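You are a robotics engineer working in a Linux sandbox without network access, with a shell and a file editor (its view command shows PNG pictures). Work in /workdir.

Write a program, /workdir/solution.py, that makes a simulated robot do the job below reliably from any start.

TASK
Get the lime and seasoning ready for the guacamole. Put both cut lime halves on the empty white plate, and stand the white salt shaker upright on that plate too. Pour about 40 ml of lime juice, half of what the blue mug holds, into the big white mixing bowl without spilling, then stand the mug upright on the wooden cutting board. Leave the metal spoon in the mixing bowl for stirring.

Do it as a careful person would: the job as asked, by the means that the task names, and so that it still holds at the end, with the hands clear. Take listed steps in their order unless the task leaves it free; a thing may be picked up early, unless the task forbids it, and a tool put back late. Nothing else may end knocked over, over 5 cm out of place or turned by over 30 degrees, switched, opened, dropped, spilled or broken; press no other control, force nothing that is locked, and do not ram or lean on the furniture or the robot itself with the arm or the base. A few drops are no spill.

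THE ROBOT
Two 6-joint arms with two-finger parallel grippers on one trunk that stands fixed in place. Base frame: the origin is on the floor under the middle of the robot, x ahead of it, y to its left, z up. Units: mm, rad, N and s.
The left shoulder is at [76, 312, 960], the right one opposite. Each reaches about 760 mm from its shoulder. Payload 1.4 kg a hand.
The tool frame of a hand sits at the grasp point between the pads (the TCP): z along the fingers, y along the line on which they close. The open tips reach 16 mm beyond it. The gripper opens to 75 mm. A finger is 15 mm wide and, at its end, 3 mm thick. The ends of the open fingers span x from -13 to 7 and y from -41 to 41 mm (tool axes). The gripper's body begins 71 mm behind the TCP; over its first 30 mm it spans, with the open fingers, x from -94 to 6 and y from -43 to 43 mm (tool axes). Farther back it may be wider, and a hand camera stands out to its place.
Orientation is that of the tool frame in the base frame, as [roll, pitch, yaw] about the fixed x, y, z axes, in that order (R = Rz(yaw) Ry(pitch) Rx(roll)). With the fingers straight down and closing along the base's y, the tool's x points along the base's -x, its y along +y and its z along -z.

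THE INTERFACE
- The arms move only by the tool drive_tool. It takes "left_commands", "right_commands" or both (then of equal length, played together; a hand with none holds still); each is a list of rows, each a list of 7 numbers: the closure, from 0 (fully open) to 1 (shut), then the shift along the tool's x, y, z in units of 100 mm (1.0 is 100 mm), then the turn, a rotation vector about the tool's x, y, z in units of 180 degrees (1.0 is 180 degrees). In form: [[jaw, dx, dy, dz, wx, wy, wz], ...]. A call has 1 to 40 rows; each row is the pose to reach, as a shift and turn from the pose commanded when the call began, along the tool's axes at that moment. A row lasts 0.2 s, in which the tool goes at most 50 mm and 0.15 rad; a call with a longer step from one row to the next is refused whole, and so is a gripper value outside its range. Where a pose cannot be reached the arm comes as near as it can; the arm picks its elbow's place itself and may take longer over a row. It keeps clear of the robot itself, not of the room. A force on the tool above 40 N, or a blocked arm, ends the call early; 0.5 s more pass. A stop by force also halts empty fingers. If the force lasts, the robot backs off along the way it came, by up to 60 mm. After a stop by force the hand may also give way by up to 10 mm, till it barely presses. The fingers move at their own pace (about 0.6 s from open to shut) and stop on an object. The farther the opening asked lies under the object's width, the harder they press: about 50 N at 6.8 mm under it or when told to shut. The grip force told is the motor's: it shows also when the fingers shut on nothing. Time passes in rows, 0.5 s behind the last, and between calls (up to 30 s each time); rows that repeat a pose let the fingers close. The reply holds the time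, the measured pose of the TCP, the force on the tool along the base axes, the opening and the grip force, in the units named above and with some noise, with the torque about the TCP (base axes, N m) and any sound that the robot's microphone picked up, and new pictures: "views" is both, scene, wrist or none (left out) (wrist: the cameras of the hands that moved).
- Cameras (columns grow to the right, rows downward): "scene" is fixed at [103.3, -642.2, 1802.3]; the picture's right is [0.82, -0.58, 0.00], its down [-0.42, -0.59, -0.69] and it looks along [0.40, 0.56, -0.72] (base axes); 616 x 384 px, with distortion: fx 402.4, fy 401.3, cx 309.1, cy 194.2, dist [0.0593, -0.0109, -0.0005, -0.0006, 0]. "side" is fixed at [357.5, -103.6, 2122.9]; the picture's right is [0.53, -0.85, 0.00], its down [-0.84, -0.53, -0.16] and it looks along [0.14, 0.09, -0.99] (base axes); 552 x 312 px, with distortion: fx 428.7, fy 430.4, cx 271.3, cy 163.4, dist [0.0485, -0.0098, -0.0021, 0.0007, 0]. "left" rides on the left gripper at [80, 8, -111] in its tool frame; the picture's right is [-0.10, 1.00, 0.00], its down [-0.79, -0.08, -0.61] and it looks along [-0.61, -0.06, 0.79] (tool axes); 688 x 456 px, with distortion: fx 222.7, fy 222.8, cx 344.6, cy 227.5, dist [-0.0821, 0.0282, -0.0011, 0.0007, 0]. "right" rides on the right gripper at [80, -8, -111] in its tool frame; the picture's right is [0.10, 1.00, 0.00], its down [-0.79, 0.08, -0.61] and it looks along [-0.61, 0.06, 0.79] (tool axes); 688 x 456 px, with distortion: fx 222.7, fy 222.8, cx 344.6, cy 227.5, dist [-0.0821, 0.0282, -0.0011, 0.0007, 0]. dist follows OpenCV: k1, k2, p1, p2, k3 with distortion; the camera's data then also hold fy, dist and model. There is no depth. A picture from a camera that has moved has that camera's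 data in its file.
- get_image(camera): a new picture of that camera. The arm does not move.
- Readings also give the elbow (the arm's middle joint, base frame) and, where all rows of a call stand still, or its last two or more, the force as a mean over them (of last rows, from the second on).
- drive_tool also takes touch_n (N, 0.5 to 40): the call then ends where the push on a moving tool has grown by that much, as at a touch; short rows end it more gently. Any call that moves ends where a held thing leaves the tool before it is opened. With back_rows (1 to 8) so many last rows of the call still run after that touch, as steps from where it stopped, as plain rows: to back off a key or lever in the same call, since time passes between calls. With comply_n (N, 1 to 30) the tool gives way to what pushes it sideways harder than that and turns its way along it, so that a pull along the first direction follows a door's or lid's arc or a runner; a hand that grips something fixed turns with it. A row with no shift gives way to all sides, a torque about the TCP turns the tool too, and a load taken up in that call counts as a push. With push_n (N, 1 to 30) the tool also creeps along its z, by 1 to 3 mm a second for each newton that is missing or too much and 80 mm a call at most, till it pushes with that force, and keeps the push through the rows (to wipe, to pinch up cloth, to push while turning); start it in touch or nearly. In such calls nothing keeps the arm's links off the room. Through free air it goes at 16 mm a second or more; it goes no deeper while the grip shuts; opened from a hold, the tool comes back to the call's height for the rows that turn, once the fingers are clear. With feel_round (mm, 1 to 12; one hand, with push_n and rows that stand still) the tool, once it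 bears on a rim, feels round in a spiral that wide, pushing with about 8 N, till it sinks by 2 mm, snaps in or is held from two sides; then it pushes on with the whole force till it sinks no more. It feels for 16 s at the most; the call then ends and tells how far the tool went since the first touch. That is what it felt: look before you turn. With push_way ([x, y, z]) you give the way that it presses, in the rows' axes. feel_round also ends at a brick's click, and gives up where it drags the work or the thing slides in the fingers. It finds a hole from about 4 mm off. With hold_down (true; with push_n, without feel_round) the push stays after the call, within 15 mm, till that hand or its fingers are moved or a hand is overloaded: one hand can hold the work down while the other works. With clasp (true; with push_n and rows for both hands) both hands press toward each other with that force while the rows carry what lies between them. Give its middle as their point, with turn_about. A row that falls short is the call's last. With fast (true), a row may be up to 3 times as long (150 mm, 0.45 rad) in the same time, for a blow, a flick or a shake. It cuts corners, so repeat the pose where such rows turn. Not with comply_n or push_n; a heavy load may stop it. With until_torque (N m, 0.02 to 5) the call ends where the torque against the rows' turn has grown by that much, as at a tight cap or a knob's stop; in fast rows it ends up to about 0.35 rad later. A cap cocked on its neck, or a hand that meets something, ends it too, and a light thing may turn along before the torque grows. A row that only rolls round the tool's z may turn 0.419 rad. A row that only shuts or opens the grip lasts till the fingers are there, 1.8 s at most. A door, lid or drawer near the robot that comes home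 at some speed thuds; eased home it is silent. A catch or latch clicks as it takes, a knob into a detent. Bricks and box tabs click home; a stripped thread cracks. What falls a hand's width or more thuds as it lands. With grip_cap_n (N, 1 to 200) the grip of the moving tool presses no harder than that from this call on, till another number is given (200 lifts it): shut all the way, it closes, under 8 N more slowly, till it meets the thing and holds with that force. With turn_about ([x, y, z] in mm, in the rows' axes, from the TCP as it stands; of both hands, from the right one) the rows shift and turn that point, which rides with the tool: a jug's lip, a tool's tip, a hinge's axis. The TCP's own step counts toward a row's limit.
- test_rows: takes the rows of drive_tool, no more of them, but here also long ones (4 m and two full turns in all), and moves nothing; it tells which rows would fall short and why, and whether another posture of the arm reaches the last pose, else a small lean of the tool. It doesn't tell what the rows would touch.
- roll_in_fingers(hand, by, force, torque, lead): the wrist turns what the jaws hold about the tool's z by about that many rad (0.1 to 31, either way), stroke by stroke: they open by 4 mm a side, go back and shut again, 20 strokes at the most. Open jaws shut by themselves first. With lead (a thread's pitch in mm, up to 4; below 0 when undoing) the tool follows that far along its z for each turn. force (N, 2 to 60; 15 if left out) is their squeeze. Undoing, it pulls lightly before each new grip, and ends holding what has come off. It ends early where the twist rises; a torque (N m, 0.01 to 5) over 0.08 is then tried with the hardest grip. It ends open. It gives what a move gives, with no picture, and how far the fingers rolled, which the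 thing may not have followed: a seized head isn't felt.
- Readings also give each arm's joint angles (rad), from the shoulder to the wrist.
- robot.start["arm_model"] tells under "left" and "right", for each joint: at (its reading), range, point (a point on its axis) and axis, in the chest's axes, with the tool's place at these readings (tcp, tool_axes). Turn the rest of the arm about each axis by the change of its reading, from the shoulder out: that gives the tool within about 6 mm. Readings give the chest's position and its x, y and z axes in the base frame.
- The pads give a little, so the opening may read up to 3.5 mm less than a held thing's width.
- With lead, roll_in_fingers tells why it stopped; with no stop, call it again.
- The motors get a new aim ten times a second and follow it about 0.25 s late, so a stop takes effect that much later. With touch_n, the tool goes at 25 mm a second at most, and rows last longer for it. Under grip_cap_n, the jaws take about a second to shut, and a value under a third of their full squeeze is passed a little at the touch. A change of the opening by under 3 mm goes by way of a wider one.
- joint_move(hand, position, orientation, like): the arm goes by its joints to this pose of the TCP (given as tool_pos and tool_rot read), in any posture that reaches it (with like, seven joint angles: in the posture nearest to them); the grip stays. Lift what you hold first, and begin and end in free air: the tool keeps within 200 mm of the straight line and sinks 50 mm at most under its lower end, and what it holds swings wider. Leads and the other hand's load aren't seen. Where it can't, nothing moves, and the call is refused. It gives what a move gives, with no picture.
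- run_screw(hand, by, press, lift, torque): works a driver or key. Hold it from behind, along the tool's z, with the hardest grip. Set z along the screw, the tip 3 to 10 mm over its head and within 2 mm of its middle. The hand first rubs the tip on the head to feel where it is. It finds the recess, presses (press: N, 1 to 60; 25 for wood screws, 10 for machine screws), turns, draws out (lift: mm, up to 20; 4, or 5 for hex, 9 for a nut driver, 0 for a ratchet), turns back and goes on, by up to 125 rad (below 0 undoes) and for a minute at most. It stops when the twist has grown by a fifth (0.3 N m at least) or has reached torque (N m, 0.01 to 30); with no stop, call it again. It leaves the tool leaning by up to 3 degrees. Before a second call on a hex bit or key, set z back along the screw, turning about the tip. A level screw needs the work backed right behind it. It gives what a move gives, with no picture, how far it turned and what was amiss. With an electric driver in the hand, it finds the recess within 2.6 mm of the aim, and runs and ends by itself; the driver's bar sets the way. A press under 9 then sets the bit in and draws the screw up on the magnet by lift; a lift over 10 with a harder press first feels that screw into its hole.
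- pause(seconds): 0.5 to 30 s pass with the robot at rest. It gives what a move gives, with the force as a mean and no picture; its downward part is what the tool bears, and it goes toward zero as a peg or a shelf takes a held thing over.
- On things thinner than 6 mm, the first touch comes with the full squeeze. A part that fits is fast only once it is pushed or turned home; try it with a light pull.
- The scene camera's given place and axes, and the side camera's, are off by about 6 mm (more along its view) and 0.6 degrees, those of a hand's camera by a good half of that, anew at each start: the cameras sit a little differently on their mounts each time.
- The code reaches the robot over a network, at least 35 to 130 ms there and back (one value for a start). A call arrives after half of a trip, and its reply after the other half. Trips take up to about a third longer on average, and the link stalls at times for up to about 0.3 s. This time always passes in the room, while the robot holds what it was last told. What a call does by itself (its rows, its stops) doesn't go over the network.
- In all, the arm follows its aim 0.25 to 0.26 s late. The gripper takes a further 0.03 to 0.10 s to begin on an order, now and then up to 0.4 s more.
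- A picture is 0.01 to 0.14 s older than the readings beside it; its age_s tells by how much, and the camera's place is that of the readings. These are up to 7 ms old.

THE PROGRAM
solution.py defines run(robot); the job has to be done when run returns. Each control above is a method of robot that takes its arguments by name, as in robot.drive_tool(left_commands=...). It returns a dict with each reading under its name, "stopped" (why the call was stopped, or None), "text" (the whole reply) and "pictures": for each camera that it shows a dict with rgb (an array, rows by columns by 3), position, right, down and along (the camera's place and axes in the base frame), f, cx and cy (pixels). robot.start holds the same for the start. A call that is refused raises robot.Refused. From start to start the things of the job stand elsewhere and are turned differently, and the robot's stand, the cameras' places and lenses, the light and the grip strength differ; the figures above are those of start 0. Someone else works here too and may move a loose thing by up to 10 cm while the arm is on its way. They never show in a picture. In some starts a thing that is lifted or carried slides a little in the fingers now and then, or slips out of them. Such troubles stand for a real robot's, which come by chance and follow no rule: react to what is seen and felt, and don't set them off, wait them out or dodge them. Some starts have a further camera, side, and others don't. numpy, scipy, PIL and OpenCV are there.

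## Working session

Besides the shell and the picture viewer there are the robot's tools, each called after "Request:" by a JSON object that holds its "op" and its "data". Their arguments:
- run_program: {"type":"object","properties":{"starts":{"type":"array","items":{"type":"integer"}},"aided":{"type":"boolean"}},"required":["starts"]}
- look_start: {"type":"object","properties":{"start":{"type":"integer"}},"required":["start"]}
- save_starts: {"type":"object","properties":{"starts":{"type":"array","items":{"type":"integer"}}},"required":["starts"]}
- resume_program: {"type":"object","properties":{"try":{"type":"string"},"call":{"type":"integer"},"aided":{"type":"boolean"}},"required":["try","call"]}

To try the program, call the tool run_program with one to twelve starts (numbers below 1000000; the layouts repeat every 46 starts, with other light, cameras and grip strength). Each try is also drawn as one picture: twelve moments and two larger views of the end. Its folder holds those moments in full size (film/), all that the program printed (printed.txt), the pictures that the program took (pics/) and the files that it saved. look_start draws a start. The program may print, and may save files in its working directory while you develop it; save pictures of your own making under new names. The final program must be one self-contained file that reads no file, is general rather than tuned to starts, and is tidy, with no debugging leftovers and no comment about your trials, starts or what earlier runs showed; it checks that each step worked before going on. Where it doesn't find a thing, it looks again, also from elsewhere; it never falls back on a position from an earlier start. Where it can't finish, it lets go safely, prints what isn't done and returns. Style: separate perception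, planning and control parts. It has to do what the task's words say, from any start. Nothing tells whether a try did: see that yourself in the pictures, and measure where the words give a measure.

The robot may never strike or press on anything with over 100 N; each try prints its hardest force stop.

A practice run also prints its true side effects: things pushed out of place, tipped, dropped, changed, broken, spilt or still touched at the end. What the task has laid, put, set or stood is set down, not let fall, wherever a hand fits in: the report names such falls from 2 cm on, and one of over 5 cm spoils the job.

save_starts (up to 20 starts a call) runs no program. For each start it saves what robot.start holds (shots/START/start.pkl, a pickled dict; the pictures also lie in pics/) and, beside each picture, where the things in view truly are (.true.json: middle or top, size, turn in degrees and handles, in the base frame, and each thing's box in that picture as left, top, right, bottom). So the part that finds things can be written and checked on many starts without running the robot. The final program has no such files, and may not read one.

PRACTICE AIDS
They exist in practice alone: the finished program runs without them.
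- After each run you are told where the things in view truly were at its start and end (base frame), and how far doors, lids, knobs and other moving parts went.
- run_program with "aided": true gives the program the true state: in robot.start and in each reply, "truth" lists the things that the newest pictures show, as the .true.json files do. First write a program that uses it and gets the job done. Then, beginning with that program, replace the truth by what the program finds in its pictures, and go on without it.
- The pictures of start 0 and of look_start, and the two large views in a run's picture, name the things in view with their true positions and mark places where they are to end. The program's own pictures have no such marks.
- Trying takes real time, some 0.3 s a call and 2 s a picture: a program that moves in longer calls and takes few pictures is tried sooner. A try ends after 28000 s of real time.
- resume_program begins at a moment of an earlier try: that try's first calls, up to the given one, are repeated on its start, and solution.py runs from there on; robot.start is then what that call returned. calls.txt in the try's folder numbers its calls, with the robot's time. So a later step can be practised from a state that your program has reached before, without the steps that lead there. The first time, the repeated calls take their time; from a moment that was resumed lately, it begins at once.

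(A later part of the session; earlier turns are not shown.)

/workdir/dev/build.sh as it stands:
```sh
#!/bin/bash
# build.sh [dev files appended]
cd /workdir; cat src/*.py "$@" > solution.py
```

```bash
cd /workdir; cat src/c_planning.py | sed -n 331,604p
```

```text
        gap = planner.room.thing_gap(placed(poses, SPOON_SPHERES[SPOON_SPHERES[:, 0] < -60]))
        return worry(gap, 3.0) + gap / 50

    costs = np.where(planner.arm.solve(tools)[1] > 0, (askew[index] / (25 * DEG)) ** 2, np.inf)
    add_cost(costs, leaning, poses)
    costs = planner.visit_cost(tools, GRIPS[name].release, costs)
    return poses[costs.argmin()], costs.min()


@dataclass
class Pour:
    """Ways of tilting the mug sideways about its lip; the arrays may hold many."""
    lip: np.ndarray  # the place over which the lip stays, as high as the mug's lowest point
    way: np.ndarray  # the bearing toward which the mug tilts
    side: np.ndarray  # 1 or -1: the lip is a quarter turn left or right of the handle
    heading: float  # of the arm, which stays drawn back a little till the mug is about to pour

    def __getitem__(self, index):
        return Pour(self.lip[index], self.way[index], self.side[index], self.heading)

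    def pose(self, tilt):
        lip = self.lip - np.interp(tilt, (CARRY_TILT, READY_TILT), (30, 0)) * level(self.heading)
        return (shift(lip + MUG_HEIGHT * np.cos(tilt) * UP) @ spin(2, self.way) @ spin(1, tilt)
                @ shift([-MUG_WALL, 0, -MUG_HEIGHT]) @ spin(2, -self.side * np.pi / 2))


def over_bowl(planner, name, in_hand):
    """The mug pours near the bowl's middle, above its rim and toward the scene camera; this tells a Pour."""
    rim = planner.world.place("bowl") + BOWL_HEIGHT * UP
    offsets = np.vstack([[0, 0, 0], ring(25, 0, 0, 6)[:, :3], ring(50, 0, 0, 12)[:, :3]])
    index, height, way, side = combinations(np.arange(len(offsets)), (14, 26), np.arange(30, 170, 10) * DEG, (-1, 1))
    heading = planner.heading(rim)
    pours = Pour(rim + offsets[index] + height[:, None] * UP, heading - side * way, side, heading)
    costs = (np.linalg.norm(offsets[index] + 12 * level(pours.way), axis=1) / 60) ** 4 + height / 150
    costs += 0.2 * (1 - np.cos(pours.way - bearing(planner.world.scene_eye - rim)))
    for tilt in (HALF_TILT + 4 * DEG, READY_TILT, CARRY_TILT):
        tools = pours.pose(tilt) @ inverse(in_hand)
        add_cost(costs, lambda tools: (planner.cost(tools, 14) + planner.strain(tools, name, in_hand)) / 2, tools)
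        add_cost(costs, lambda pours: worry(planner.room.gap(placed(pours.pose(tilt), SHAPES[name].spheres))), pours)
    return pours[costs.argmin()], costs.min()


# ---- grasps


@dataclass
class Move:
    """A grasp and the goal that it is chosen for; without a goal, a push or a look."""
    cost: float
    hand: str = None
    tool: np.ndarray = None
    goal: object = None
    strokes: tuple = ()  # how a push carries the tool from its pose, one after the other
    effect: np.ndarray = None  # how that carries the thing


def pinch(point, depth, heading, pitch, cost=0.0):
    """Holds on a point of the spoon, with the fingertips so far below it."""
    askew = np.array([0, -8, 8, -16, 16]) * DEG
    place = point + (6 * np.cos(pitch) + 5 * np.sin(pitch) - depth) * UP
    return hand_pose(place, heading + askew, pitch) @ shift(-PAD), cost + (askew / (20 * DEG)) ** 2


def holds_on(name):
    """Lists of tool poses in a thing's frame, with their costs; those of one list hold it much alike."""
    kind = kind_of(name)
    if kind == "lime":
        return [(hand_pose(22 * UP, TURNS, pitch * DEG), 0.0) for pitch in (20, 28, 35, 41, 46, 50, 53)]
    if kind == "salt":
        return [(hand_pose(height * UP, TURNS, pitch * DEG) @ shift([3, 0, -depth]), cost)
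                for height, depth, cost in ((68, 0, 0.0), (79, 4, 0.1), (84, 10, 0.5))
                for pitch in (40, 50, 58, 65, 71, 76, 80, 83)]
    if kind == "spoon":
        return [pinch(np.array([x, 0, z]), z - 2, end, pitch * DEG, cost) for end in (0, np.pi)
                for x, z, cost in ((-108, 7, 0.0), (-122, 5, 0.2)) for pitch in (18, 28, 37, 44)]
    return [(hand_pose([[39.5, 0, height]], np.pi, pitch * DEG) @ shift([4, 0, -16]), cost)
            for pitch, height, cost in ((40, 42, 0.0), (50, 46, 0.15), (55, 50, 0.4), (60, 52, 0.7), (66, 55, 1.1))]


def holds_for_a_stop(name):
    """Holds that will do for turning a thing or for bringing it nearer."""
    if name == "spoon":
        return [pinch(SPOON_NECK, 3, end, pitch * DEG) for end in (0, np.pi) for pitch in (5, 15, 25, 33, 40, 46, 51)]
    if name == "salt":
        turn, roll = combinations(np.arange(-180, 180, 5) * DEG, np.array([0, -12, 12]) * DEG)
        tops = np.outer(87 - 20 * np.abs(roll), UP)
        return holds_on(name) + [
            (hand_pose(tops, turn, pitch * DEG) @ spin(2, roll) @ shift([3, 0, -short]), (short / 11)**3 + np.abs(roll))
            for short in (8, 11, 13, 15) for pitch in (80, 82, 84, 87, 90)]
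    if name == "mug":
        return holds_on(name) + [
            (hand_pose((MUG_HEIGHT - 11) * UP + side * MUG_WALL * level(part + np.pi / 2), part, pitch * DEG)
             @ shift([2, 0, -2]), 0.0)
            for side in (-1, 1) for pitch in (10, 25, 40, 55) for part in np.array_split(TURNS, 16)]
    return holds_on(name)


def holds_on_fallen_salt():
    """Holds across the lying salt, near either end and leaning toward either."""
    askew = np.arange(-40, 41, 10) * DEG
    return [(inverse(ON_ITS_SIDE) @ hand_pose([along, 0, 15 + max(pitch - 48, 0) * 0.6], end + askew, pitch * DEG)
             @ shift(-PAD), (askew / (25 * DEG)) ** 2)
            for end in (0, np.pi) for along in (-30, 30) for pitch in (-40, -25, -10, 5, 20, 32, 42, 48, 53, 57)]


def plan_grasp(world, name, goal, holds):
    """The move that is best for taking the thing and for the goal after that."""
    pose, best = world.pose(name), Move(np.inf)
    options = []
    for hand in HANDS:
        taker, carrier = Planner(world, hand), Planner(world, hand, [name])
        for tools, extra in holds:
            costs = taker.visit_cost(pose @ tools, GRIPS[kind_of(name)].opening, extra)
            tool = pose @ tools[costs.argmin()]
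            options.append((costs.min() + carrier.strain(tool[None], name, world.hold(name, tool))[0], carrier, tool))
    for cost, carrier, tool in sorted(options, key=lambda option: option[0]):
        if cost < best.cost:
            cost += goal(carrier, name, world.hold(name, tool))[1]
            best = min(best, Move(cost, carrier.hand, tool, goal), key=lambda move: move.cost)
    return best


def stop_on_the_way(world, name, goal):
    """A goal: a pose on the board from which the thing is easily brought to this goal."""
    spots = np.vstack([world.place(name), board_spots(world, name, 45)])
    apart = np.linalg.norm((spots - world.place(name))[:, :2], axis=1)
    spots = spots[np.argsort(apart)[:12 if name == "mug" else 40]]
    poses, costs = all_turns(spots, np.full(len(spots), np.inf))
    for hand in HANDS:
        planner = Planner(world, hand, [name])
        options = [(np.min(extra) + goal(planner, name, inverse(tools[0]))[1], tools[0])
                   for tools, extra in holds_on(name)]
        for rest, tool in sorted(options, key=lambda option: option[0])[:4]:
            costs = np.minimum(costs, planner.visit_cost(poses @ tool, GRIPS[kind_of(name)].opening, rest))
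    if shape_of(name).round:
        costs = np.repeat(costs.reshape(len(spots), -1).min(1), len(TURNS))
    else:
        easy = np.argsort(costs)[:200]
        turns = np.abs(wrap(bearing(poses[:, None, :3, 0]) - bearing(poses[easy, :3, 0])))
        gone = cdist(poses[:, :2, 3], poses[easy, :2, 3])
        costs = np.minimum(costs, np.min(costs[easy] + SECOND_STOP + turns / (40 * DEG) + gone / 200, 1))
    if name == "spoon":
        costs += overhangs(world, name, poses)
        poses = np.vstack([poses @ spin(0, lean * DEG) for lean in (0, -20, 20)])
        costs = np.r_[costs, costs + 0.2, costs + 0.2]
    return lambda planner, name, in_hand: planner.setting(name, in_hand, poses, costs)


def stop_for_fallen_salt(world):
    """A goal: the salt stands on the board or else lies there, if it can, so that a hand may lean over its top."""
    spots = board_spots(world, "salt", 35)
    upright, costs = all_turns(spots, remoteness(spots) / 1000)
    lying, others = upright @ ON_ITS_SIDE, 2 * SECOND_STOP + 5 * costs + upright[:, 0, 0]
    for planner in (Planner(world, hand, ["salt"]) for hand in HANDS):
        for tools, extras in holds_on_fallen_salt():
            if tools[4, 2, 3] > 45 and tools[4, 2, 2] < -0.1:
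                for tool, extra in zip(tools[1::3], SECOND_STOP + extras[1::3]):
                    others = np.minimum(others, planner.visit_cost(lying @ tool, GRIPS["salt"].opening, extra))
    poses, costs = np.vstack([upright, lying]), np.r_[costs, others]
    return lambda planner, name, in_hand: planner.setting(name, in_hand, poses, costs)


def remoteness(places):
    """The level distance from the nearer arm's base."""
    return np.min([np.linalg.norm((places - base)[..., :2], axis=-1) for base in ARM_BASE.values()], 0)


def sweep(hand, tool, distance):
    """The turn about the arm's base that carries a tool pose (or each of many) so far toward its x."""
    out = (tool[..., :3, 3] - ARM_BASE[hand]) * [1, 1, 0]
    angle = distance * np.sign(np.cross(out, tool[..., :3, 0])[..., 2]) / np.linalg.norm(out, axis=-1)
    return shift(ARM_BASE[hand]) @ spin(2, angle) @ shift(-ARM_BASE[hand])


def plan_push(world):
    """A hand rolled on its side reaches farther: its lower finger sweeps the salt by its foot toward the other arm."""
    place, best = world.place("salt"), Move(np.inf)
    for hand in HANDS:
        planner = Planner(world, hand, ["salt"])
        hook, side, overlap = combinations(np.arange(-12, 17, 2) * DEG, (-1, 1), np.arange(2, 21))
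        touches = hand_pose(place + 27 * UP, planner.heading(place) + side * hook, 85 * DEG) @ spin(2, side * np.pi / 2)
        touches = touches @ shift(np.c_[np.full(len(side), -FOOTPRINT["salt"] - 6), 39 * side, overlap - 16])
        tools, pushes = sweep(hand, touches, -PUSH_GAP) @ touches, sweep(hand, touches, PUSH)
        ends = pushes @ shift(place)
        costs = worry(remoteness(place) - remoteness(ends[:, :3, 3]) - 20) + worry(planner.arm.solve(tools)[1] - 2)
        costs += 4 * worry(overlap, 6.0) - hook / (20 * DEG)
        costs[~world.on_board(ends[:, :3, 3], 35)] = np.inf
        add_cost(costs, lambda ends: worry(planner.room.thing_gap(placed(ends, SHAPES["salt"].spheres))), ends)
        add_cost(costs, lambda tools: planner.cost(tools, GRIPS["salt"].opening), pushes @ touches)
        costs = planner.visit_cost(tools, GRIPS["salt"].opening, costs)
        if costs[i := costs.argmin()] < best.cost:
            strokes = tuple(sweep(hand, tools[i], distance) for distance in (PUSH_GAP + PUSH, PUSH))
            best = Move(costs[i], hand, tools[i], strokes=strokes, effect=pushes[i])
    return best


def plan_roll(world):
    """The lower finger of a hand on its side is laid over the fallen salt, and rolls it toward the robot."""
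    pose, best = world.pose("salt"), Move(np.inf)
    middle, across = carry(pose, [SHAPES["salt"].centre])[0], np.cross(pose[:3, 2], UP)
    for hand in HANDS:
        planner, way = Planner(world, hand, ["salt"]), across * np.sign(across @ (ARM_BASE[hand] - middle))
        turn, side, slope, overlap = combinations(np.arange(-54, 55, 6) * DEG, (-1, 1), np.arange(0, 30, 3) * DEG,
                                                  np.arange(8, 33, 4))
        tops = middle + np.outer(FOOTPRINT["salt"] / np.cos(slope) + ROLL_GAP, UP)
        tools = hand_pose(tops, bearing(-way) + turn, np.pi / 2 - FINGER_TAPER - slope) @ spin(2, side * np.pi / 2)
        tools = tools @ shift(np.c_[0 * side, side * (39 + FINGER_TAPER * overlap), overlap - 16])
        rolled = overlap * np.cos(turn) + 8
        press, effects = shift(-(ROLL_GAP + ROLL_PRESS) * UP), shift(np.outer(rolled, way))
        pulls, ends = effects @ effects @ press, middle + np.outer(rolled, way)
        costs = 3 * worry(remoteness(middle) - remoteness(ends) - 4, 15.0) + turn**2
        costs[world.on_board(ends, 10) != world.on_board(middle)] = np.inf
        add_cost(costs, lambda ends: worry(planner.room.thing_gap(placed(ends, SHAPES["salt"].spheres)) + 8),
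                 effects @ pose)
        add_cost(costs, lambda tools: planner.cost(tools, GRIPS["salt"].opening), pulls @ tools)
        costs = planner.visit_cost(tools, GRIPS["salt"].opening, costs)
        if costs[i := costs.argmin()] < best.cost:
            best = Move(costs[i], hand, tools[i], strokes=(press, pulls[i]), effect=effects[i])
    return best


def plan_move(world, name, goal):
    """The move to the goal or, where that is hard, to a stop from which it is easier."""
    fallen = world.lies(name)
    if name == "salt" and not fallen and remoteness(world.place(name)) > FAR and (push := plan_push(world)).hand:
        return push
    move = plan_grasp(world, name, goal, holds_on_fallen_salt() if fallen else holds_on(name))
    if move.cost > EASY:
        stop = stop_for_fallen_salt(world) if fallen else stop_on_the_way(world, name, goal)
        detour = plan_grasp(world, name, stop, holds_on_fallen_salt() if fallen else holds_for_a_stop(name))
        if detour.cost + 0.4 < move.cost:
            return detour
    if fallen and not move.hand:
        move = plan_roll(world)
    if not move.hand:
        raise Trouble(f"the {name} is out of reach")
    return move


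def plan_putting_back(world, name, origin):
    """A pose for a held thing that needs no turn of the hand, and the tool poses of its landing there.

    It lies under the thing, or as far toward the place of its origin as keeps it off the board's edge.
    """
    hand, in_hand = world.holders[name], world.in_hand(name)
    tools = landing(name, in_hand, np.pi - tilt_of(world.tool(hand)))
    above = world.tool(hand) @ inverse(tools[0])
    spots = np.linspace(np.r_[above[:2, 3], origin[2]], origin, 21)
    poses = shift(spots) @ spin(2, bearing(above[:3, 0]))
    gaps = Room(world, hand).thing_gap(placed(poses @ tools[0] @ in_hand, shape_of(name).spheres))
    costs = np.linalg.norm(spots - spots[0], axis=1) / 200 + np.exp(-gaps / 8)
    costs += sum(~world.on_board(spots, inset) for inset in range(0, 60, 5))
    return poses[costs.argmin()], poses[costs.argmin()] @ tools


def plan_look(world, point, slant, nearest):
    """A free hand and a tool pose from which its camera looks down on a point at about this slant."""
    best = Move(np.inf)
    for hand in (hand for hand in HANDS if not world.load_of(hand)):
        planner = Planner(world, hand)
        heading, pitch, roll, aside, distance = combinations(
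            planner.heading(point) + np.arange(-40, 41, 20) * DEG, np.arange(5, 90, 8) * DEG,
            np.array([-100, -55, 0, 55, 100]) * DEG, np.array([16, 22, 28]) * DEG, nearest + np.array([0, 35, 80, 140]))
        tools = hand_pose([0, 0, 0], heading, pitch) @ spin(2, roll)
        cameras = tools @ world.mounts[hand] @ spin(0, aside)
        tools[:, :3, 3] = point - distance[:, None] * cameras[:, :3, 2] - cameras[:, :3, 3]
        costs = ((np.arccos(-cameras[:, 2, 2]) - slant) / (20 * DEG)) ** 2 + distance / 400 + 0.15 * roll**2
        add_cost(costs, lambda tools: worry(tools[:, 2, 3] - BOARD_TOP - 50), tools)
        add_cost(costs, lambda tools: planner.cost(tools, FULL_OPENING), tools)
        add_cost(costs, lambda tools: planner.cost(shift(-18 * UP) @ tools, FULL_OPENING), tools)
        best = min(best, Move(costs.min(), hand, tools[costs.argmin()]), key=lambda move: move.cost)
    if not best.hand:
        raise Trouble("no hand can look there")
    return best
```

```bash
cd /workdir; cat src/e_job.py
```

```text
# ======================================================================================
# THE JOB: each step is done, checked, and tried anew where the check fails
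# ======================================================================================

TRIES = 6
LIGHT_GRIP = 8.0  # the squeeze at which the mug's handle turns in the fingers
JUICE_TO_KEEP, JUICE_SLACK = 40.0, 8.0
ML_FOR_A_RAD = 4.3 / DEG


class Job:
    def __init__(self, robot):
        self.world = World()
        self.body = Body(robot, self.world)
        self.views = []
        self.last_seen, self.vain_searches = {}, collections.Counter()
        self.pour_tilt, self.poured, self.spoon_laid = HALF_TILT, False, False

    # ---- seeing

    def look(self, *cameras, at=()):
        """Take pictures. Search anew for the things looked at, and for others that have moved.

        Tell whether the pictures confirm all the things that were looked at.
        """
        world = self.world
        for name in world.anchors:
            if name in at or world.holders[name]:
                world.unsettle(name)
        self.views = [self.body.picture(camera) for camera in cameras]
        sureness = world.absorb_all(self.views)
        least = dict.fromkeys(sureness, -0.15 if "scene" in cameras else -1.0)
        least.update({name: -0.06 for name in sureness if world.holders[name] in cameras})
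        least.update(dict.fromkeys(at, SURE))
        doubted = [name for name in sureness if sureness[name] < least[name]]
        if doubted:
            more = [*self.body.cameras, *(world.holders[name] for name in doubted if world.holders[name])]
            self.views += [self.body.picture(camera) for camera in more if camera not in cameras]
            for name in doubted:
                if world.holders[name]:
                    world.look_between_fingers(name, self.views)
                else:
                    world.look_for(name, self.views, world.place(name), 130)
            sureness = world.absorb_all(self.views)
        return all(sureness[name] > SURE for name in at)

    def inspect(self, point, slant, nearest, at=()):
        """Look down on a point with a hand's camera, from no nearer than so many mm."""
        move = plan_look(self.world, point, slant, nearest)
        self.make_room(move.hand)
        self.travel(move.hand, move.tool)
        return self.look(move.hand, at=at)

    def survey(self):
        """Find the things that aren't known, from the parked hands and then from above the board."""
        world = self.world
        self.views = [self.body.picture(camera) for camera in (*self.body.cameras, *HANDS)]
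        for view in self.views[-2:]:
            if world.opening[view.name] > 70:
                world.calibrate_mount(view)
        missing = world.survey(self.views)
        for across in (0, -200, 200, -400):
            if missing and "board" in world.anchors:
                fixed = self.views[:len(self.body.cameras)]
                self.inspect(carry(world.pose("board"), [[0, across, BOARD_THICKNESS]])[0], 40 * DEG, 280)
                self.views = fixed + self.views
                missing = world.survey(self.views)

    def lose(self, name):
        self.last_seen[name] = self.world.place(name)
        self.world.forget(name)

    def need(self, *names):
        """Find those of the things that aren't known: where they were last seen, and else anywhere."""
        world = self.world
        if all(name in world.anchors for name in names):
            return
        self.make_room(None)
        self.look(*self.body.cameras, *HANDS)
        for name in names:
            if name not in world.anchors and name in self.last_seen:
                world.look_for(name, self.views, self.last_seen[name], 220)
        if any(name not in world.anchors and self.vain_searches[name] < 2 for name in names):
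            self.survey()
        for name in names:
            if name not in world.anchors:
                self.vain_searches[name] += 1
                raise Trouble(f"the {name} can't be found")

    # ---- moving

    def rise(self):
        """Bring the hands up from wherever they hang, and park them."""
        for hand in HANDS:
            tool = self.world.tool(hand)
            if tool[2, 3] < BOARD_TOP + 60:
                options = hand_pose([tool[0, 3] - 10, tool[1, 3], BOARD_TOP + 60], 0.0, np.arange(10, 60, 5) * DEG)
                slack = self.world.arm(hand).solve(options)[1]
                self.body.slide(hand, options[np.argmax(np.minimum(slack, 5))], 35)
            self.body.slide(hand, PARKED[hand], 35)

    def travel(self, hand, tool):
        if not self.world.load_of(hand):
            self.body.correct_aim(hand)
        for leg in Planner(self.world, hand).route(tool):
            self.body.follow(hand, leg, 22 if self.world.load_of(hand) else 34)
        self.body.settle(hand, tool, 8.0, 2)

    def slide(self, hand, tool, pace, tolerance):
        self.body.slide(hand, tool, pace, keep_bias=True)
        self.body.settle(hand, tool, tolerance)

    def park(self, hand):
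        if np.linalg.norm(self.world.tool(hand)[:3, 3] - PARKED[hand][:3, 3]) > 40:
            self.travel(hand, PARKED[hand])

    def make_room(self, hand):
        for other in HANDS:
            if other != hand and not self.world.load_of(other):
                self.park(other)

    # ---- taking and setting down

    def approach(self, name, hand, tool):
        """Bring the open fingers round a thing, looking twice on the way; tell whether it has stayed for that."""
        world, planned = self.world, self.world.pose(name)
        self.make_room(hand)
        self.body.open(hand, GRIPS[kind_of(name)].opening)
        self.travel(hand, backed_off(tool, HOVER))
        for cameras, distance, tolerance in (((hand, "scene"), 25, 3.0), ((hand,), 0, 1.5)):
            if not self.look(*cameras, at=[name]):
                self.lose(name)
                raise Trouble(f"the {name} isn't where it was")
            moved = twist_between(planned, world.pose(name)) * [1, 1, 1, 0, 0, world.shows_turn(name)]
            aim = nudged(planned, moved) @ inverse(planned) @ tool
            miss = twist_between(tool, aim)
            if np.linalg.norm(miss[:3]) > 14 or np.linalg.norm(miss[3:]) > 15 * DEG:
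                self.body.slide(hand, backed_off(tool, HOVER), 14)
                return False
            self.slide(hand, backed_off(aim, distance), 12, tolerance)
        return True

    def take(self, name, hand):
        world, body, grip = self.world, self.body, GRIPS[kind_of(name)]
        if grip.press:
            body.slide(hand, shift(-grip.press * UP) @ world.tool(hand), 4, keep_bias=True)
        width = body.squeeze(hand, grip.force)
        if not grip.widths[0] < width < grip.widths[1]:
            raise Trouble(f"the fingers shut to {width:.0f} mm on the {name}")
        tool = world.tool(hand)
        hold = world.hold(name, tool)
        world.taken_at[name] = tool
        world.put_in_hand(name, hand, hold)
        body.weight[hand] = shape_of(name).weight
        body.slide(hand, lifted(tool, HOVER), grip.pace)
        body.weigh(hand)
        body.settle(hand, lifted(tool, HOVER), 8.0, 1)
        self.look(hand)
        if name == "mug" and (not self.look(hand, "scene", at=[name]) or mismatch(hold, world.in_hand(name)) > 40):
            self.put_back(name, (tool @ hold)[:3, 3])
            raise Trouble("the mug has swung in the fingers")

    def push(self, name, move):
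        """Push or roll a thing along with the finger that is next to it."""
        tool = self.world.tool(move.hand)
        for stroke in move.strokes:
            self.body.slide(move.hand, stroke @ tool, 4, keep_bias=True)
        self.leave(name, move.hand, move.effect @ self.world.pose(name), GRIPS[name].opening)

    def aim_at(self, name, goal):
        """What the goal tells for the held thing as it is held now."""
        world = self.world
        aim, cost = goal(Planner(world, world.holders[name]), name, world.in_hand(name))
        if not np.isfinite(cost):
            raise Trouble(f"there is no place for the {name} in reach")
        return aim

    def touch_down(self, hand, tools):
        """Lower the load along the tool poses of its landing."""
        body = self.body
        body.slide(hand, shift(-2 * UP) @ tools[0], 6, keep_bias=True)
        body.settle(hand, tools[0], 3.0, 2)
        body.unload(hand)
        if len(tools) > 1:
            body.squeeze(hand, LIGHT_GRIP)
            body.follow(hand, self.world.arm(hand).solve(tools)[0], 4)

    def lower(self, name, goal, *support):
        """Bring a held thing to its goal, looking twice on the way; tell its pose there."""
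        world, hand = self.world, self.world.holders[name]
        for count in range(4):
            pose = self.aim_at(name, goal)
            hover = lifted(pose @ landing(name, world.in_hand(name))[0], HOVER)
            if count and mismatch(world.tool(hand), hover) < 35:
                break
            self.travel(hand, hover)
            if not self.look(hand, "scene", at=support):
                raise Trouble(f"the {support[0]} isn't under the {name}")
        self.slide(hand, lifted(pose @ landing(name, world.in_hand(name))[0], 20), 12, 3.0)
        self.look(hand)
        self.touch_down(hand, pose @ landing(name, world.in_hand(name)))
        return pose

    def leave(self, name, hand, pose, opening):
        """Draw the hand away from a thing, and see that it stands at this pose."""
        self.world.put(name, pose, 4.0)
        self.withdraw(hand, opening)
        middle = carry(pose, [shape_of(name).centre])[0]
        if not self.look(hand, at=[name]) and not self.inspect(middle, 70 * DEG, 190, at=[name]):
            self.lose(name)
            raise Trouble(f"the {name} isn't where it was left")

    def let_go(self, name, pose):
        self.leave(name, self.world.holders[name], pose, GRIPS[kind_of(name)].release)

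    def set_down(self, name, goal, *support):
        self.let_go(name, self.lower(name, goal, *support))

    def put_back(self, name, origin):
        """Set a thing that has just been lifted down again, without turning the hand."""
        hand = self.world.holders[name]
        pose, tools = plan_putting_back(self.world, name, origin)
        if np.linalg.norm((tools[0] - self.world.tool(hand))[:2, 3]) > 10:
            self.body.slide(hand, shift(8 * UP) @ tools[0], 3)
        self.touch_down(hand, tools)
        self.let_go(name, pose)

    def withdraw(self, hand, opening):
        self.body.weight[hand] = 0.0
        self.body.open(hand, opening)
        self.body.slide(hand, backed_off(self.world.tool(hand), HOVER), 14)

    def empty_hands(self):
        for hand in HANDS:
            if self.world.load_of(hand):
                self.set_down(self.world.load_of(hand), out_of_hand)

    def fetch(self, name, goal):
        """Take a thing in a way that suits the goal, setting it down on the way where that helps."""
        self.empty_hands()
        for _ in range(6):
            move = plan_move(self.world, name, goal)
            if not self.approach(name, move.hand, move.tool):
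                continue
            if not move.goal:
                self.push(name, move)
            else:
                self.take(name, move.hand)
                if move.goal is goal:
                    return
                self.set_down(name, move.goal)
        raise Trouble(f"no good hold on the {name} was found")

    # ---- the steps

    def get_ready(self):
        self.rise()
        self.survey()
        self.need("board")

    def put_on_plate(self, name):
        self.need("plate", name)
        if not on_plate(self.world, name):
            self.fetch(name, onto_plate)
            self.set_down(name, onto_plate, "plate")

    def tilt_mug(self, pour, tilt, pace, tolerance):
        world, hand = self.world, self.world.holders["mug"]
        self.slide(hand, pour.pose(tilt) @ inverse(world.in_hand("mug")), pace, tolerance)

    def pour_out(self, pour):
        """Tilt the mug as far as leaves the juice to keep, and back."""
        world, body, hand = self.world, self.body, self.world.holders["mug"]
        try:
            self.tilt_mug(pour, self.pour_tilt - 2 * DEG, 2.5, 10.0)
            self.look(hand, *body.cameras)
            for _ in range(4):
                short = self.pour_tilt - tilt_of(world.pose("mug"))
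                if short > 0.25 * DEG:
                    lip = shift(carry(pour.pose(self.pour_tilt), [MUG_HEIGHT * UP])[0]) @ spin(2, pour.way)
                    body.slide(hand, lip @ spin(1, short) @ inverse(lip) @ world.tool(hand), 2.5, keep_bias=True)
            body.wait(1.0)
        finally:
            self.tilt_mug(pour, READY_TILT, 10, 10.0)

    def juice_left(self):
        """The ml that the scene camera shows in the tilted mug, or NaN where it shows no clear level."""
        self.look(self.world.holders["mug"], *self.body.cameras)
        amount, fit = self.world.juice(self.views[1])
        return amount if fit > 0.7 else np.nan

    def pour(self):
        world = self.world
        self.need("bowl", "mug")
        self.fetch("mug", over_bowl)
        hand = world.holders["mug"]
        for _ in range(3):
            pour, bowl, hold = self.aim_at("mug", over_bowl), world.pose("bowl"), world.in_hand("mug")
            self.travel(hand, pour.pose(CARRY_TILT) @ inverse(hold))
            seen = self.look(hand, "scene", at=["bowl", "mug"])
            if seen and mismatch(bowl, world.pose("bowl")) < 10 and mismatch(hold, world.in_hand("mug")) < 25:
                break
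        else:
            raise Trouble("the mug doesn't come to rest over the bowl")
        self.tilt_mug(pour, READY_TILT, 8, 5.0)
        level_is_clear = abs(self.juice_left() - 2 * JUICE_TO_KEEP) < JUICE_SLACK
        self.pour_out(pour)
        self.poured = True
        excess = self.juice_left() - JUICE_TO_KEEP
        if level_is_clear and excess > JUICE_SLACK:
            self.pour_tilt += (excess - JUICE_SLACK / 2) / ML_FOR_A_RAD
            self.pour_out(pour)

    def stand_mug(self):
        self.need("mug")
        if not self.world.holders["mug"] and not self.mug_stands():
            self.fetch("mug", onto_board)
        if self.world.holders["mug"]:
            self.set_down("mug", out_of_hand)

    def lay_spoon(self):
        world = self.world
        self.need("bowl")
        if self.spoon_near_bowl() and self.sees_spoon_in_bowl():
            return
        self.need("spoon")
        world.leaning_spoon = []
        if not world.holders["spoon"]:
            self.inspect(carry(world.pose("spoon"), [SPOON_NECK])[0], 30 * DEG, 170, at=["spoon"])
        self.fetch("spoon", into_bowl)
        hand = world.holders["spoon"]
        pose = self.lower("spoon", into_bowl, "bowl")
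        self.lose("spoon")
        self.withdraw(hand, GRIPS["spoon"].release)
        world.leaning_spoon = [placed(pose, SPOON_SPHERES + [0, 0, 0, 8])]
        if not self.sees_spoon_in_bowl():
            raise Trouble("the spoon doesn't show in the bowl")

    def spoon_near_bowl(self):
        """Whether the spoon is missing and was last seen over the bowl."""
        if "spoon" in self.world.anchors or "spoon" not in self.last_seen:
            return False
        return np.linalg.norm((self.last_seen["spoon"] - self.world.place("bowl"))[:2]) < BOWL_RADIUS + 30

    def sees_spoon_in_bowl(self):
        for slant in (20 * DEG, 55 * DEG):
            self.inspect(self.world.place("bowl") + BOWL_HEIGHT / 2 * UP, slant, 270, at=["bowl"])
            self.spoon_laid = self.world.spoon_in_bowl(self.views[0]) > 0.16
            if self.spoon_laid:
                break
        return self.spoon_laid

    # ---- what is done

    def mug_stands(self):
        world = self.world
        return "mug" in world.anchors and not world.holders["mug"] and world.on_board(world.place("mug"), 35)

    def steps(self):
        """The steps in their order: what each is for, whether that holds now, and how it is done."""
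        world = self.world
        limes = sorted(LIMES, key=lambda name: world.place(name)[0] if name in world.anchors else np.inf)
        return [*((f"the {name} on the plate", on_plate(world, name), partial(self.put_on_plate, name))
                  for name in (*limes, "salt")),
                ("half of the juice in the bowl", self.poured, self.pour),
                ("the mug on the board", self.poured and self.mug_stands(), self.stand_mug),
                ("the spoon in the bowl", self.spoon_laid, self.lay_spoon)]

    def clear_away(self):
        self.empty_hands()
        self.make_room(None)

    def review(self):
        """Clear the hands away, and see whether all is still in its place."""
        self.clear_away()
        self.look(*self.body.cameras, *HANDS)

    # ---- coping

    def recover(self):
        """Get the hands out of whatever went wrong, and look how things stand."""
        world, body = self.world, self.body
        for hand in HANDS:
            if world.load_of(hand) and not body.holds(hand):
                self.lose(world.load_of(hand))
            if not world.load_of(hand) and (body.closure[hand] == 1 or world.tool(hand)[2, 3] < BOARD_TOP + 100):
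                self.withdraw(hand, min(world.opening[hand] + 25, FULL_OPENING))
        self.look(*body.cameras)

    def attempt(self, step):
        """Do a step and tell whether it went well; if not, get ready for another try."""
        try:
            step()
            return True
        except Trouble as trouble:
            print("Trouble:", trouble)
        for _ in range(TRIES):
            with contextlib.suppress(Trouble):
                self.recover()
                break
        return False

    def insist(self, step):
        return any(self.attempt(step) for _ in range(TRIES))

    def work(self):
        """Do the steps in their order, each till it holds or its tries are used up."""
        tries = collections.Counter()
        while left := [(aim, step) for aim, holds, step in self.steps() if not holds and tries[aim] < TRIES]:
            aim, step = left[0]
            tries[aim] += 1
            if self.attempt(step) and all(holds for _, holds, _ in self.steps()):
                self.insist(self.review)


def run(robot):
    job = Job(robot)
    if job.insist(job.get_ready):
        job.work()
        job.insist(job.clear_away)
    undone = [aim for aim, holds, _ in job.steps() if not holds]
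    print("Not done: " + "; ".join(undone) if undone else "All is done.")
```

```bash
cd /workdir; cat src/d_control.py; cat dev/topple.py; cat dev/hook.py; cat dev/t15.py; cat dev/ov.sh
```

```text
# ======================================================================================
# CONTROL: ways become rows for the robot; what the soft joints fall short is made up for
# ======================================================================================

FRICTION = np.array([0.2, 0.45, 0.45, 0.25, 0.28, 0.12]) * DEG
PITCH_JOINTS = np.array([False, True, True, True, False, False])
MOST_BIAS = np.array([1.0, 1.5, 1.5, 2.5, 2.0, 2.0]) * DEG


class Blocked(Trouble):
    """The robot has ended a call because the arm didn't follow its aim."""


class Body:
    """Moves the arms and the fingers, and keeps the world's readings fresh.

    A joint's aim leads its angle by the sag under the load, by the rub of its friction,
    and by a bias: what these two leave unexplained.
    """

    def __init__(self, robot, world):
        self.robot, self.world = robot, world
        self.note(robot.start)
        self.aim = dict(world.read)
        self.rub = {hand: np.zeros(6) for hand in HANDS}
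        self.closure = dict.fromkeys(HANDS, 0.0)
        self.weight = dict.fromkeys(HANDS, 0.0)
        self.cameras = [name for name in ("scene", "side") if name in robot.start["pictures"]]
        world.scene_eye = np.array(robot.start["pictures"]["scene"]["position"], float)
        for hand in HANDS:
            world.mounts[hand] = inverse(world.read[hand]) @ camera_pose(robot.start["pictures"][hand])

    def note(self, reply):
        for hand in HANDS:
            pose = shift(reply[hand + "_tool_pos"])
            pose[:3, :3] = Rotation.from_euler("xyz", reply[hand + "_tool_rot"]).as_matrix()
            self.world.note_arm(hand, pose, reply[hand + "_width"])

    def picture(self, camera):
        view = View(camera, self.robot.get_image(camera=camera)["pictures"][camera])
        if camera in HANDS:
            self.world.note_arm(camera, view.given @ inverse(self.world.mounts[camera]), self.world.opening[camera])
        return view

    def wait(self, seconds):
        self.note(self.robot.pause(seconds=seconds))

    def holds(self, hand):
        """Whether the shut fingers have something of the load's width between them."""
        load = self.world.load_of(hand)
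        return bool(load) and self.world.opening[hand] > GRIPS[kind_of(load)].widths[0]

    def guess_aim(self, hand):
        """Work the aim out from the readings, after a call that didn't get to its end."""
        angles = self.world.angles(hand)
        sag = self.weight[hand] * self.give(hand, angles)
        self.rub[hand] = -np.clip(sag, -FRICTION, FRICTION)
        self.aim[hand] = self.world.arm(hand).read_pose(angles + sag + self.rub[hand])

    def correct_aim(self, hand):
        """An empty hand in free air trails its aim by friction alone; any more is an error in the aim."""
        angles = self.world.angles(hand)
        lead = self.world.arm(hand).true_angles(self.aim[hand]) - angles
        if np.any(np.abs(lead) > FRICTION + DEG):
            self.aim[hand] = self.world.arm(hand).read_pose(angles + self.rub[hand])

    def send(self, hand, poses, **options):
        """Drive through poses, as the robot reads them, one for each row."""
        while len(poses):
            steps = inverse(self.aim[hand]) @ poses[:40]
            turns = Rotation.from_matrix(steps[:, :3, :3]).as_rotvec()
            rows = np.c_[np.full(len(steps), self.closure[hand]), steps[:, :3, 3] / 100, turns / np.pi]
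            try:
                reply = self.robot.drive_tool(**{hand + "_commands": rows.tolist()}, **options)
            except self.robot.Refused as refusal:
                raise Trouble(f"the robot refused a move: {refusal}") from refusal
            self.note(reply)
            short = re.search(r"out of reach.*?row (\d+)", reply["text"])
            if reply["stopped"] or short:
                self.guess_aim(hand)
            else:
                self.aim[hand] = self.aim[hand] @ steps[-1]
            if reply["stopped"]:
                trouble = Blocked if "blocked" in reply["stopped"] else Trouble
                raise trouble(f"the {hand} arm was stopped: {reply['stopped']}")
            poses = poses[int(short[1]) if short else 40:]
            if self.world.load_of(hand) and not self.holds(hand):
                raise Trouble(f"the {self.world.load_of(hand)} slipped out")

    def rows_along(self, hand, poses, pace):
        """Poses along these, so many mm apart, that ease in and out."""
        poses = np.concatenate([[self.aim[hand]], poses])
        twists = np.array([twist_between(a, b) for a, b in zip(poses, poses[1:])])
        sizes = np.maximum(np.linalg.norm(twists[:, :3], axis=1), 300 * np.linalg.norm(twists[:, 3:], axis=1)) + 1e-6
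        way = np.r_[0, np.cumsum(sizes)]
        count = int(way[-1] / pace) + 2
        speeds = np.minimum(np.minimum(np.arange(count) + 1, count - np.arange(count)), 2)
        stations = np.cumsum(speeds) / speeds.sum() * way[-1]
        index = np.clip(np.searchsorted(way, stations) - 1, 0, len(twists) - 1)
        rows = [nudged(poses[i], twists[i] * (station - way[i]) / sizes[i]) for i, station in zip(index, stations)]
        return rows + rows[-1:]

    def give(self, hand, angles):
        """How far the joints give way for each newton that the load weighs."""
        load = self.world.load_of(hand)
        return arm_give(hand, angles, carry(self.world.in_hand(load), [shape_of(load).centre])[0] if load else PAD)

    def bias(self, hand):
        angles = self.world.angles(hand)
        lead = self.world.arm(hand).true_angles(self.aim[hand]) - angles
        return lead - self.weight[hand] * self.give(hand, angles) - self.rub[hand]

    def weigh(self, hand):
        """Correct the weight of a freely hanging load by how far the wrist sags."""
        give, weight = self.give(hand, self.world.angles(hand))[3], self.weight[hand]
        change = self.bias(hand)[3] * give / (give**2 + 0.01**2)
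        self.weight[hand] = np.clip(weight + change, 0.75 * weight, 1.3 * weight)

    def follow(self, hand, path, pace, keep_bias=False):
        """Drive along a way of true joint angles.

        Under a heavy load the aim comes back at the end, so that friction bears a part of the weight:
        the robot takes too wide a gap between aim and pose for a blocked arm.
        """
        bias = np.clip(self.bias(hand), -MOST_BIAS, MOST_BIAS) * keep_bias
        sags, rubs = self.weight[hand] * self.give(hand, path), [self.rub[hand]]
        for step, sag in zip(np.diff(path, axis=0), sags):
            limit = FRICTION + 0.1 * np.abs(sag)
            rubs.append(np.clip(rubs[-1] + 5 * step, -limit, limit))
        aims = self.world.arm(hand).read_pose(path + sags + rubs + bias)
        rows, self.rub[hand] = self.rows_along(hand, aims[1:], pace), rubs[-1]
        if self.weight[hand] > HEAVY:
            self.rub[hand] = np.where(PITCH_JOINTS & (sags[-1] < -FRICTION), 0.6 * limit, rubs[-1])
            rows += [rows[-1], self.world.arm(hand).read_pose(path[-1] + sags[-1] + self.rub[hand] + bias)]
        self.send(hand, np.array(rows))

    def slide(self, hand, goal, pace, keep_bias=False):
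        """Go straight to a tool pose."""
        self.follow(hand, straight_way(self.world.arm(hand), self.world.tool(hand), goal), pace, keep_bias)

    def settle(self, hand, goal, tolerance, tries=3):
        """Go on toward a tool pose till the readings are within so many mm of it.

        A short step with a heavy load may end as blocked; the hand then sinks, and is brought back once.
        """
        for _ in range(tries):
            miss = twist_between(self.world.tool(hand), goal)
            if np.linalg.norm(miss[:3]) + 40 * np.linalg.norm(miss[3:]) < tolerance + 0.4:
                break
            try:
                self.slide(hand, goal, 8, keep_bias=True)
            except Blocked:
                if self.weight[hand] < HEAVY:
                    raise
                self.slide(hand, goal, 8)
                break

    def unload(self, hand):
        """Let what the load stands on take its weight."""
        self.weight[hand] = 0.0
        self.follow(hand, np.array([self.world.angles(hand)] * 2), 8)

    def open(self, hand, opening):
        self.closure[hand] = 1 - opening / FULL_OPENING
        self.send(hand, np.array([self.aim[hand]] * 2))

    def squeeze(self, hand, force):
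        """Shut the fingers with this force; tell their opening."""
        self.closure[hand] = 1.0
        self.send(hand, np.array([self.aim[hand]] * 3), grip_cap_n=force)
        return self.world.opening[hand]

_old_set_down = Job.set_down
STATE = dict(done=False)
def _set_down(j, name, goal, *support):
    if name != 'salt' or STATE['done']:
        return _old_set_down(j, name, goal, *support)
    STATE['done'] = True
    w = j.world; hand = w.holders[name]
    rng = np.random.default_rng(int(abs(w.scene_eye[0]) * 10))
    spots = board_spots(w, name, 30); spots = spots[w.on_board(spots, 60)]
    best = (np.inf, None)
    for k in range(12):
        way = rng.uniform(-np.pi, np.pi); r = rng.uniform(540, 650)
        poses = (shift(spots + 22 * UP)[:, None] @ spin(2, way) @ spin(1, 40 * DEG) @ spin(2, TURNS)).reshape(-1, 4, 4)
        costs = np.repeat(np.abs(remoteness(spots + 45 * level(way)) - r) / 30, len(TURNS))
        costs += np.repeat(worry(Room(w, hand).thing_gap(np.c_[spots + 60 * level(way) + 20 * UP, np.full(len(spots), 45.0)][:, None]), 10), len(TURNS))
        pose, cost = Planner(w, hand).setting(name, w.in_hand(name), poses, costs)
        if cost < best[0]: best = (cost, pose)
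        if cost < 2.5: break
    pose = best[1]; log('TOPPLE', pose[:3, 3], bearing(pose[:3, 2]) / DEG, best[0])
    tool = pose @ inverse(w.in_hand(name))
    j.travel(hand, lifted(tool, 50)); j.slide(hand, tool, 10, 3.0)
    j.body.closure[hand] = 0.0; j.body.send(hand, np.array([j.body.aim[hand]] * 3)) if False else None
    j.lose(name); j.body.weight[hand] = 0.0; j.body.open(hand, 75)
    j.body.slide(hand, backed_off(w.tool(hand), HOVER), 14)
    raise Trouble('toppled on purpose')
Job.set_down = _set_down
_old_steps = Job.steps
Job.steps = lambda j: _old_steps(j)[2:3]
_wrap(World, 'blueness_of_foot', None, lambda w, r, v: log(f'   BLUE {r:.3f} {v.name} votes {w.end_votes:.3f}'))


# ---------------------------------------------------------------- dev hook
import pickle, time, traceback, copy
np.set_printoptions(precision=1, suppress=True, linewidth=200)
LOG = open('log.txt', 'w')
def log(*a): print(*a, file=LOG, flush=True)
def _wrap(cls, name, before=None, after=None):
    old = getattr(cls, name)
    def new(self, *a, **k):
        if before: before(self, *a, **k)
        r = old(self, *a, **k)
        if after: after(self, r, *a, **k)
        return r
    setattr(cls, name, new)
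JL = open('joints.pkl', 'wb')
COUNT = dict(calls=0, pics=0)
def _draw(w, v, k=1):
    im = np.ascontiguousarray(np.uint8(np.clip(v.rgb[..., ::-1], 0, 255)))
    z = np.zeros((6, len(w.mean)))
    for m in w.thing_marks(v, {n: z for n in list(w.anchors) + ['camera']}):
        px, st = v.trace(m.points, m.normals); sc = np.linalg.norm(st, axis=1)
        miss, step = v.find_edges(m.colour, px, unit(st), np.clip(2 * sc, 3, 7))
        for a, o, s, c in zip(px, miss, step, sc):
            im[int(a[1] + .5), int(a[0] + .5)] = (255, 0, 255) if s < .1 else (0, 255, 0) if abs(o) < max(1.5, 1.8 * c) else (0, 0, 255)
    return im
def _pic(self, v, camera):
    COUNT['pics'] += 1; COUNT['calls'] += 1; v.n = COUNT['calls']
def _abs_before(w, v):
    v.before = {h: w.tool(h) for h in HANDS}
    pickle.dump((w.__dict__, v.name, v.raw), open(f'w{v.n:03d}.pkl', 'wb')) if not getattr(v, 'saved', 0) else 0
    v.saved = 1
def _abs(w, fits, v):
    d = twist_between(v.before[v.name], w.tool(v.name)) if v.name in HANDS else np.zeros(6)
    log(f"  see {v.n} {v.name} dtool {d[:3]} {d[3:] / DEG}", ' '.join(f"{n[:3]}:{a:.2f}/{b:.2f}" for n, (a, b) in fits.items()))
    for n, h in w.holders.items():
        if h: log(f"    held {n} foot {w.place(n)} tilt {tilt_of(w.pose(n)) / DEG:.1f} moved {w.mean[w.slots[n]][:3]} {w.mean[w.slots[n]][3:] / DEG}")
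    cv2.imwrite(f'v{v.n:03d}.jpg', _draw(w, v), [1, 93])
def _view(v, r, name, picture): v.raw = picture
def _note(b, r, reply):
    COUNT['reply'] = reply
    if 'truth' in reply and reply['truth']: COUNT['truth'] = reply['truth']
def _send(b, r, h, poses, **k):
    R = COUNT['reply']; t = b.world.tool(h)
    pickle.dump((COUNT['calls'], h, poses, b.world.read[h], R[h + '_joint angles'], b.world.load_of(h), R[h + '_force']), JL); JL.flush()
    log(f"    call {COUNT['calls']} t={R['t']} {h[0]} rows {len(poses)} at {t[:3, 3]} p{np.arccos(-t[2, 2]) / DEG:.0f} lead {(b.aim[h] - b.world.read[h])[:3, 3]} F {R[h + '_force']} w {R[h + '_width']} g {R[h + '_gripper_force']}", k or '')
class _Robot:
    def __init__(s, r): s.r = r; s.start = r.start; s.Refused = r.Refused
    def get_image(s, **k): return s.r.get_image(**k)
    def __getattr__(s, n):
        def f(**k):
            r = getattr(s.r, n)(**k); COUNT['calls'] += 1
            extra = [l for l in r['text'].split('\n') if l.strip() and not l.startswith(('t:', 'left_', 'right_', 'chest', 'truth')) and 'joints allow' not in l and not (l.startswith('Done') and len(l) < 40)]
            extra = [l for l in extra if not l.startswith('stops so far')]
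            if r['stopped'] or extra: log('    !!', r['stopped'], ' | '.join(extra)[:400])
            return r
        return f
_wrap(View, '__init__', None, _view); _wrap(Body, 'picture', None, _pic); _wrap(World, 'absorb', _abs_before, _abs); _wrap(Body, 'note', None, _note); _wrap(Body, 'send', None, _send)
_wrap(Body, 'settle', None, lambda b, r, h, g, *a, **k: log(f"   settled {twist_between(b.world.tool(h), g)[:3]}"))
_wrap(World, 'search', None, lambda w, r, n, *a, **k: log(f"  search {n} {r[0][:3, 3]} yaw {bearing(r[0][:3, 0]) / DEG:.0f} {'lying %.0f' % (bearing(r[0][:3, 2]) / DEG) if tilt_of(r[0]) > 1 else ''} merit {r[1]:.2f}"))
for _n in ('take', 'push', 'set_down', 'let_go', 'park', 'survey', 'pour', 'recover', 'lay_spoon', 'hang_spoon'):
    if hasattr(Job, _n): _wrap(Job, _n, (lambda n: lambda j, *a, **k: log(n.upper(), *[x for x in a if isinstance(x, str)], f"cpu {time.process_time():.0f}"))(_n))
def dump(j):
    w = j.world
    for n in w.anchors: log('  world', n, w.place(n), f"yaw {bearing(w.pose(n)[:3, 0]) / DEG:.0f} tilt {tilt_of(w.pose(n)) / DEG:.0f}")
    for h in HANDS: log('  arm', h, w.mean[w.slots[h + ' arm']] / np.r_[[DEG] * 6, 1, 1, 1, [DEG] * 3], 'mount', w.mean[w.slots[h]][:3])

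def tr(name):
    return [{k: v for k, v in t.items() if k not in ('box', 'handles', 'name', 'size')} for t in COUNT.get('truth', []) if t.get('name') == name][:1]
_wrap(Body, 'wait', None, lambda b, r, s: log('   WAIT tilt', f"{tilt_of(b.world.pose('mug')) / DEG:.2f}", tr('mug'), tr('mixing bowl')))
_wrap(Job, 'stand_mug', None, lambda j, r: log('   MUG', tr('mug'), tr('mixing bowl')))
_wrap(Job, 'review', None, lambda j, r: dump(j))
_wrap(Job, 'get_ready', None, lambda j, r: dump(j))
_wrap(World, 'spoon_in_bowl', None, lambda w, r, v: log(f'   SPOONLINE {r:.2f}'))
_wrap(World, 'juice', None, lambda w, r, v: log(f'   JUICE {r[0]:.0f} fit {r[1]:.2f} {v.name}'))
_pm = plan_move
def plan_move(w, n, g):
    m = _pm(w, n, g); log(f'PLAN {n} {m.hand} cost {m.cost:.2f}', 'push' if not m.goal else 'stop' if m.goal is not g else ''); return m
_print = print
def print(*a, **k):
    if k: return _print(*a, **k)
    log('##', *a); _print(*a)
_run = run
def run(robot):
    try: _run(_Robot(robot))
    except Exception:
        log(traceback.format_exc()); _print(traceback.format_exc()[-400:])
__name__='x'
exec(open('/workdir/dev/mock.py').read())
def push(s,n,m): s.out.append(f'roll {m.cost:.1f} {np.linalg.norm(m.effect[:3,3]):.0f}'); Job.push(s,n,m)
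MJ.push=push
for k in eval(sys.argv[1]):
    rng=np.random.default_rng(k)
    n=k%46; j=MJ(n); w=j.world; t0=time.process_time()
    for kk,o in zip(LIMES,([43,0,6],[-20,38,6])): w.put(kk,shift(w.place('plate')+o),1.)
    a=w.place('salt'); w.forget('salt'); h=min(HANDS,key=lambda h:np.linalg.norm(a-ARM_BASE[h])); a=a-15*unit((a-ARM_BASE[h])*[1,1,0])
    while True:
        yaw=rng.uniform(-np.pi,np.pi); c=a+62*level(yaw)+rng.normal()*12*level(yaw+np.pi/2)
        p=shift(w.grounded(c,'salt'))@spin(2,yaw)@ON_ITS_SIDE
        if w.on_board(c) and Room(w,'left').thing_gap(placed(p,SHAPES['salt'].spheres))>0: break
    w.put('salt',p,1.)
    for _ in range(2):
        try: j.put_on_plate('salt'); break
        except Trouble as e:
            j.out.append('!!'+str(e)[:25])
            if 'no good' not in str(e): break
    print(k,f'r{remoteness(c):.0f} yaw{wrap(yaw-bearing(c-ARM_BASE[h]))/DEG:.0f} {time.process_time()-t0:.0f}s',' | '.join(o[:13] if o[0]=='s' else o for o in j.out),flush=True)
for d in /workdir/runs/$1_start*; do echo -n "== ${d##*start}: "; grep -E '^(PLAN|##|RECOVER)|SPOONLINE|JUICE|!!|WAIT' $d/log.txt | sed -E 's/PLAN //; s/first lime/L1/; s/second lime/L2/; s/ right/ r/; s/ left cost/ l cost/; s/ cost//; s/ \[\] \[\]//; s/ scene//; s/RECOVER cpu [0-9]+/REC/; s/ +/ /g; s/; the commanded.*//' | cut -c1-80 | tr '\n' ';' ; echo; done
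```

```bash
cd /workdir; export OMP_NUM_THREADS=1 OPENBLAS_NUM_THREADS=1; dev/build.sh; time python dev/mock.py "[4,11,33,38]" salt 2>&1 | cut -c1-250; time python dev/t15.py "[12,20,30]" | cut -c1-250
```

```text
4 4s sal* 1.1 l p76 h8 > l p76 h-1 | sal 0.2 r p58 h1 > r p58 h-0
11 4s sal* 3.2 r p80 h7 > r p80 h2 | sal 0.2 r p58 h-0 > r p58 h4
33 4s sal* 2.0 r p80 h0 > r p80 h1 | sal 0.2 r p58 h-1 > r p58 h2
38 3s sal 2.0 r p76 h12 > r p76 h-9
12 r745 yaw53 20s roll 3.2 14 | roll 2.6 20 | roll 2.0 27 | sal* 11.2 r p | sal* 6.4 r p4 | sal* 4.6 r p4 | !!no good hold on the salt  | sal 0.2 r p50
20 r703 yaw-80 27s roll 0.5 40 | roll 0.5 40 | sal* 11.3 r p | sal* 7.3 r p4 | sal* 7.3 r p4 | sal* 7.3 r p4 | !!no good hold on the salt  | sal* 7.3 r p4 | sal* 7.3 r p4 | sal* 7.3 r p4 | sal* 7.3 r p4 | sal* 7.3 r p4 | sal* 7.3 r p4 | !!no good hol
30 r704 yaw-99 7s roll 0.5 40 | roll 0.5 40 | sal 6.3 r p57
real	0m15.667s
user	0m15.093s
sys	0m0.516s

real	0m54.307s
user	0m53.864s
sys	0m0.428s
```

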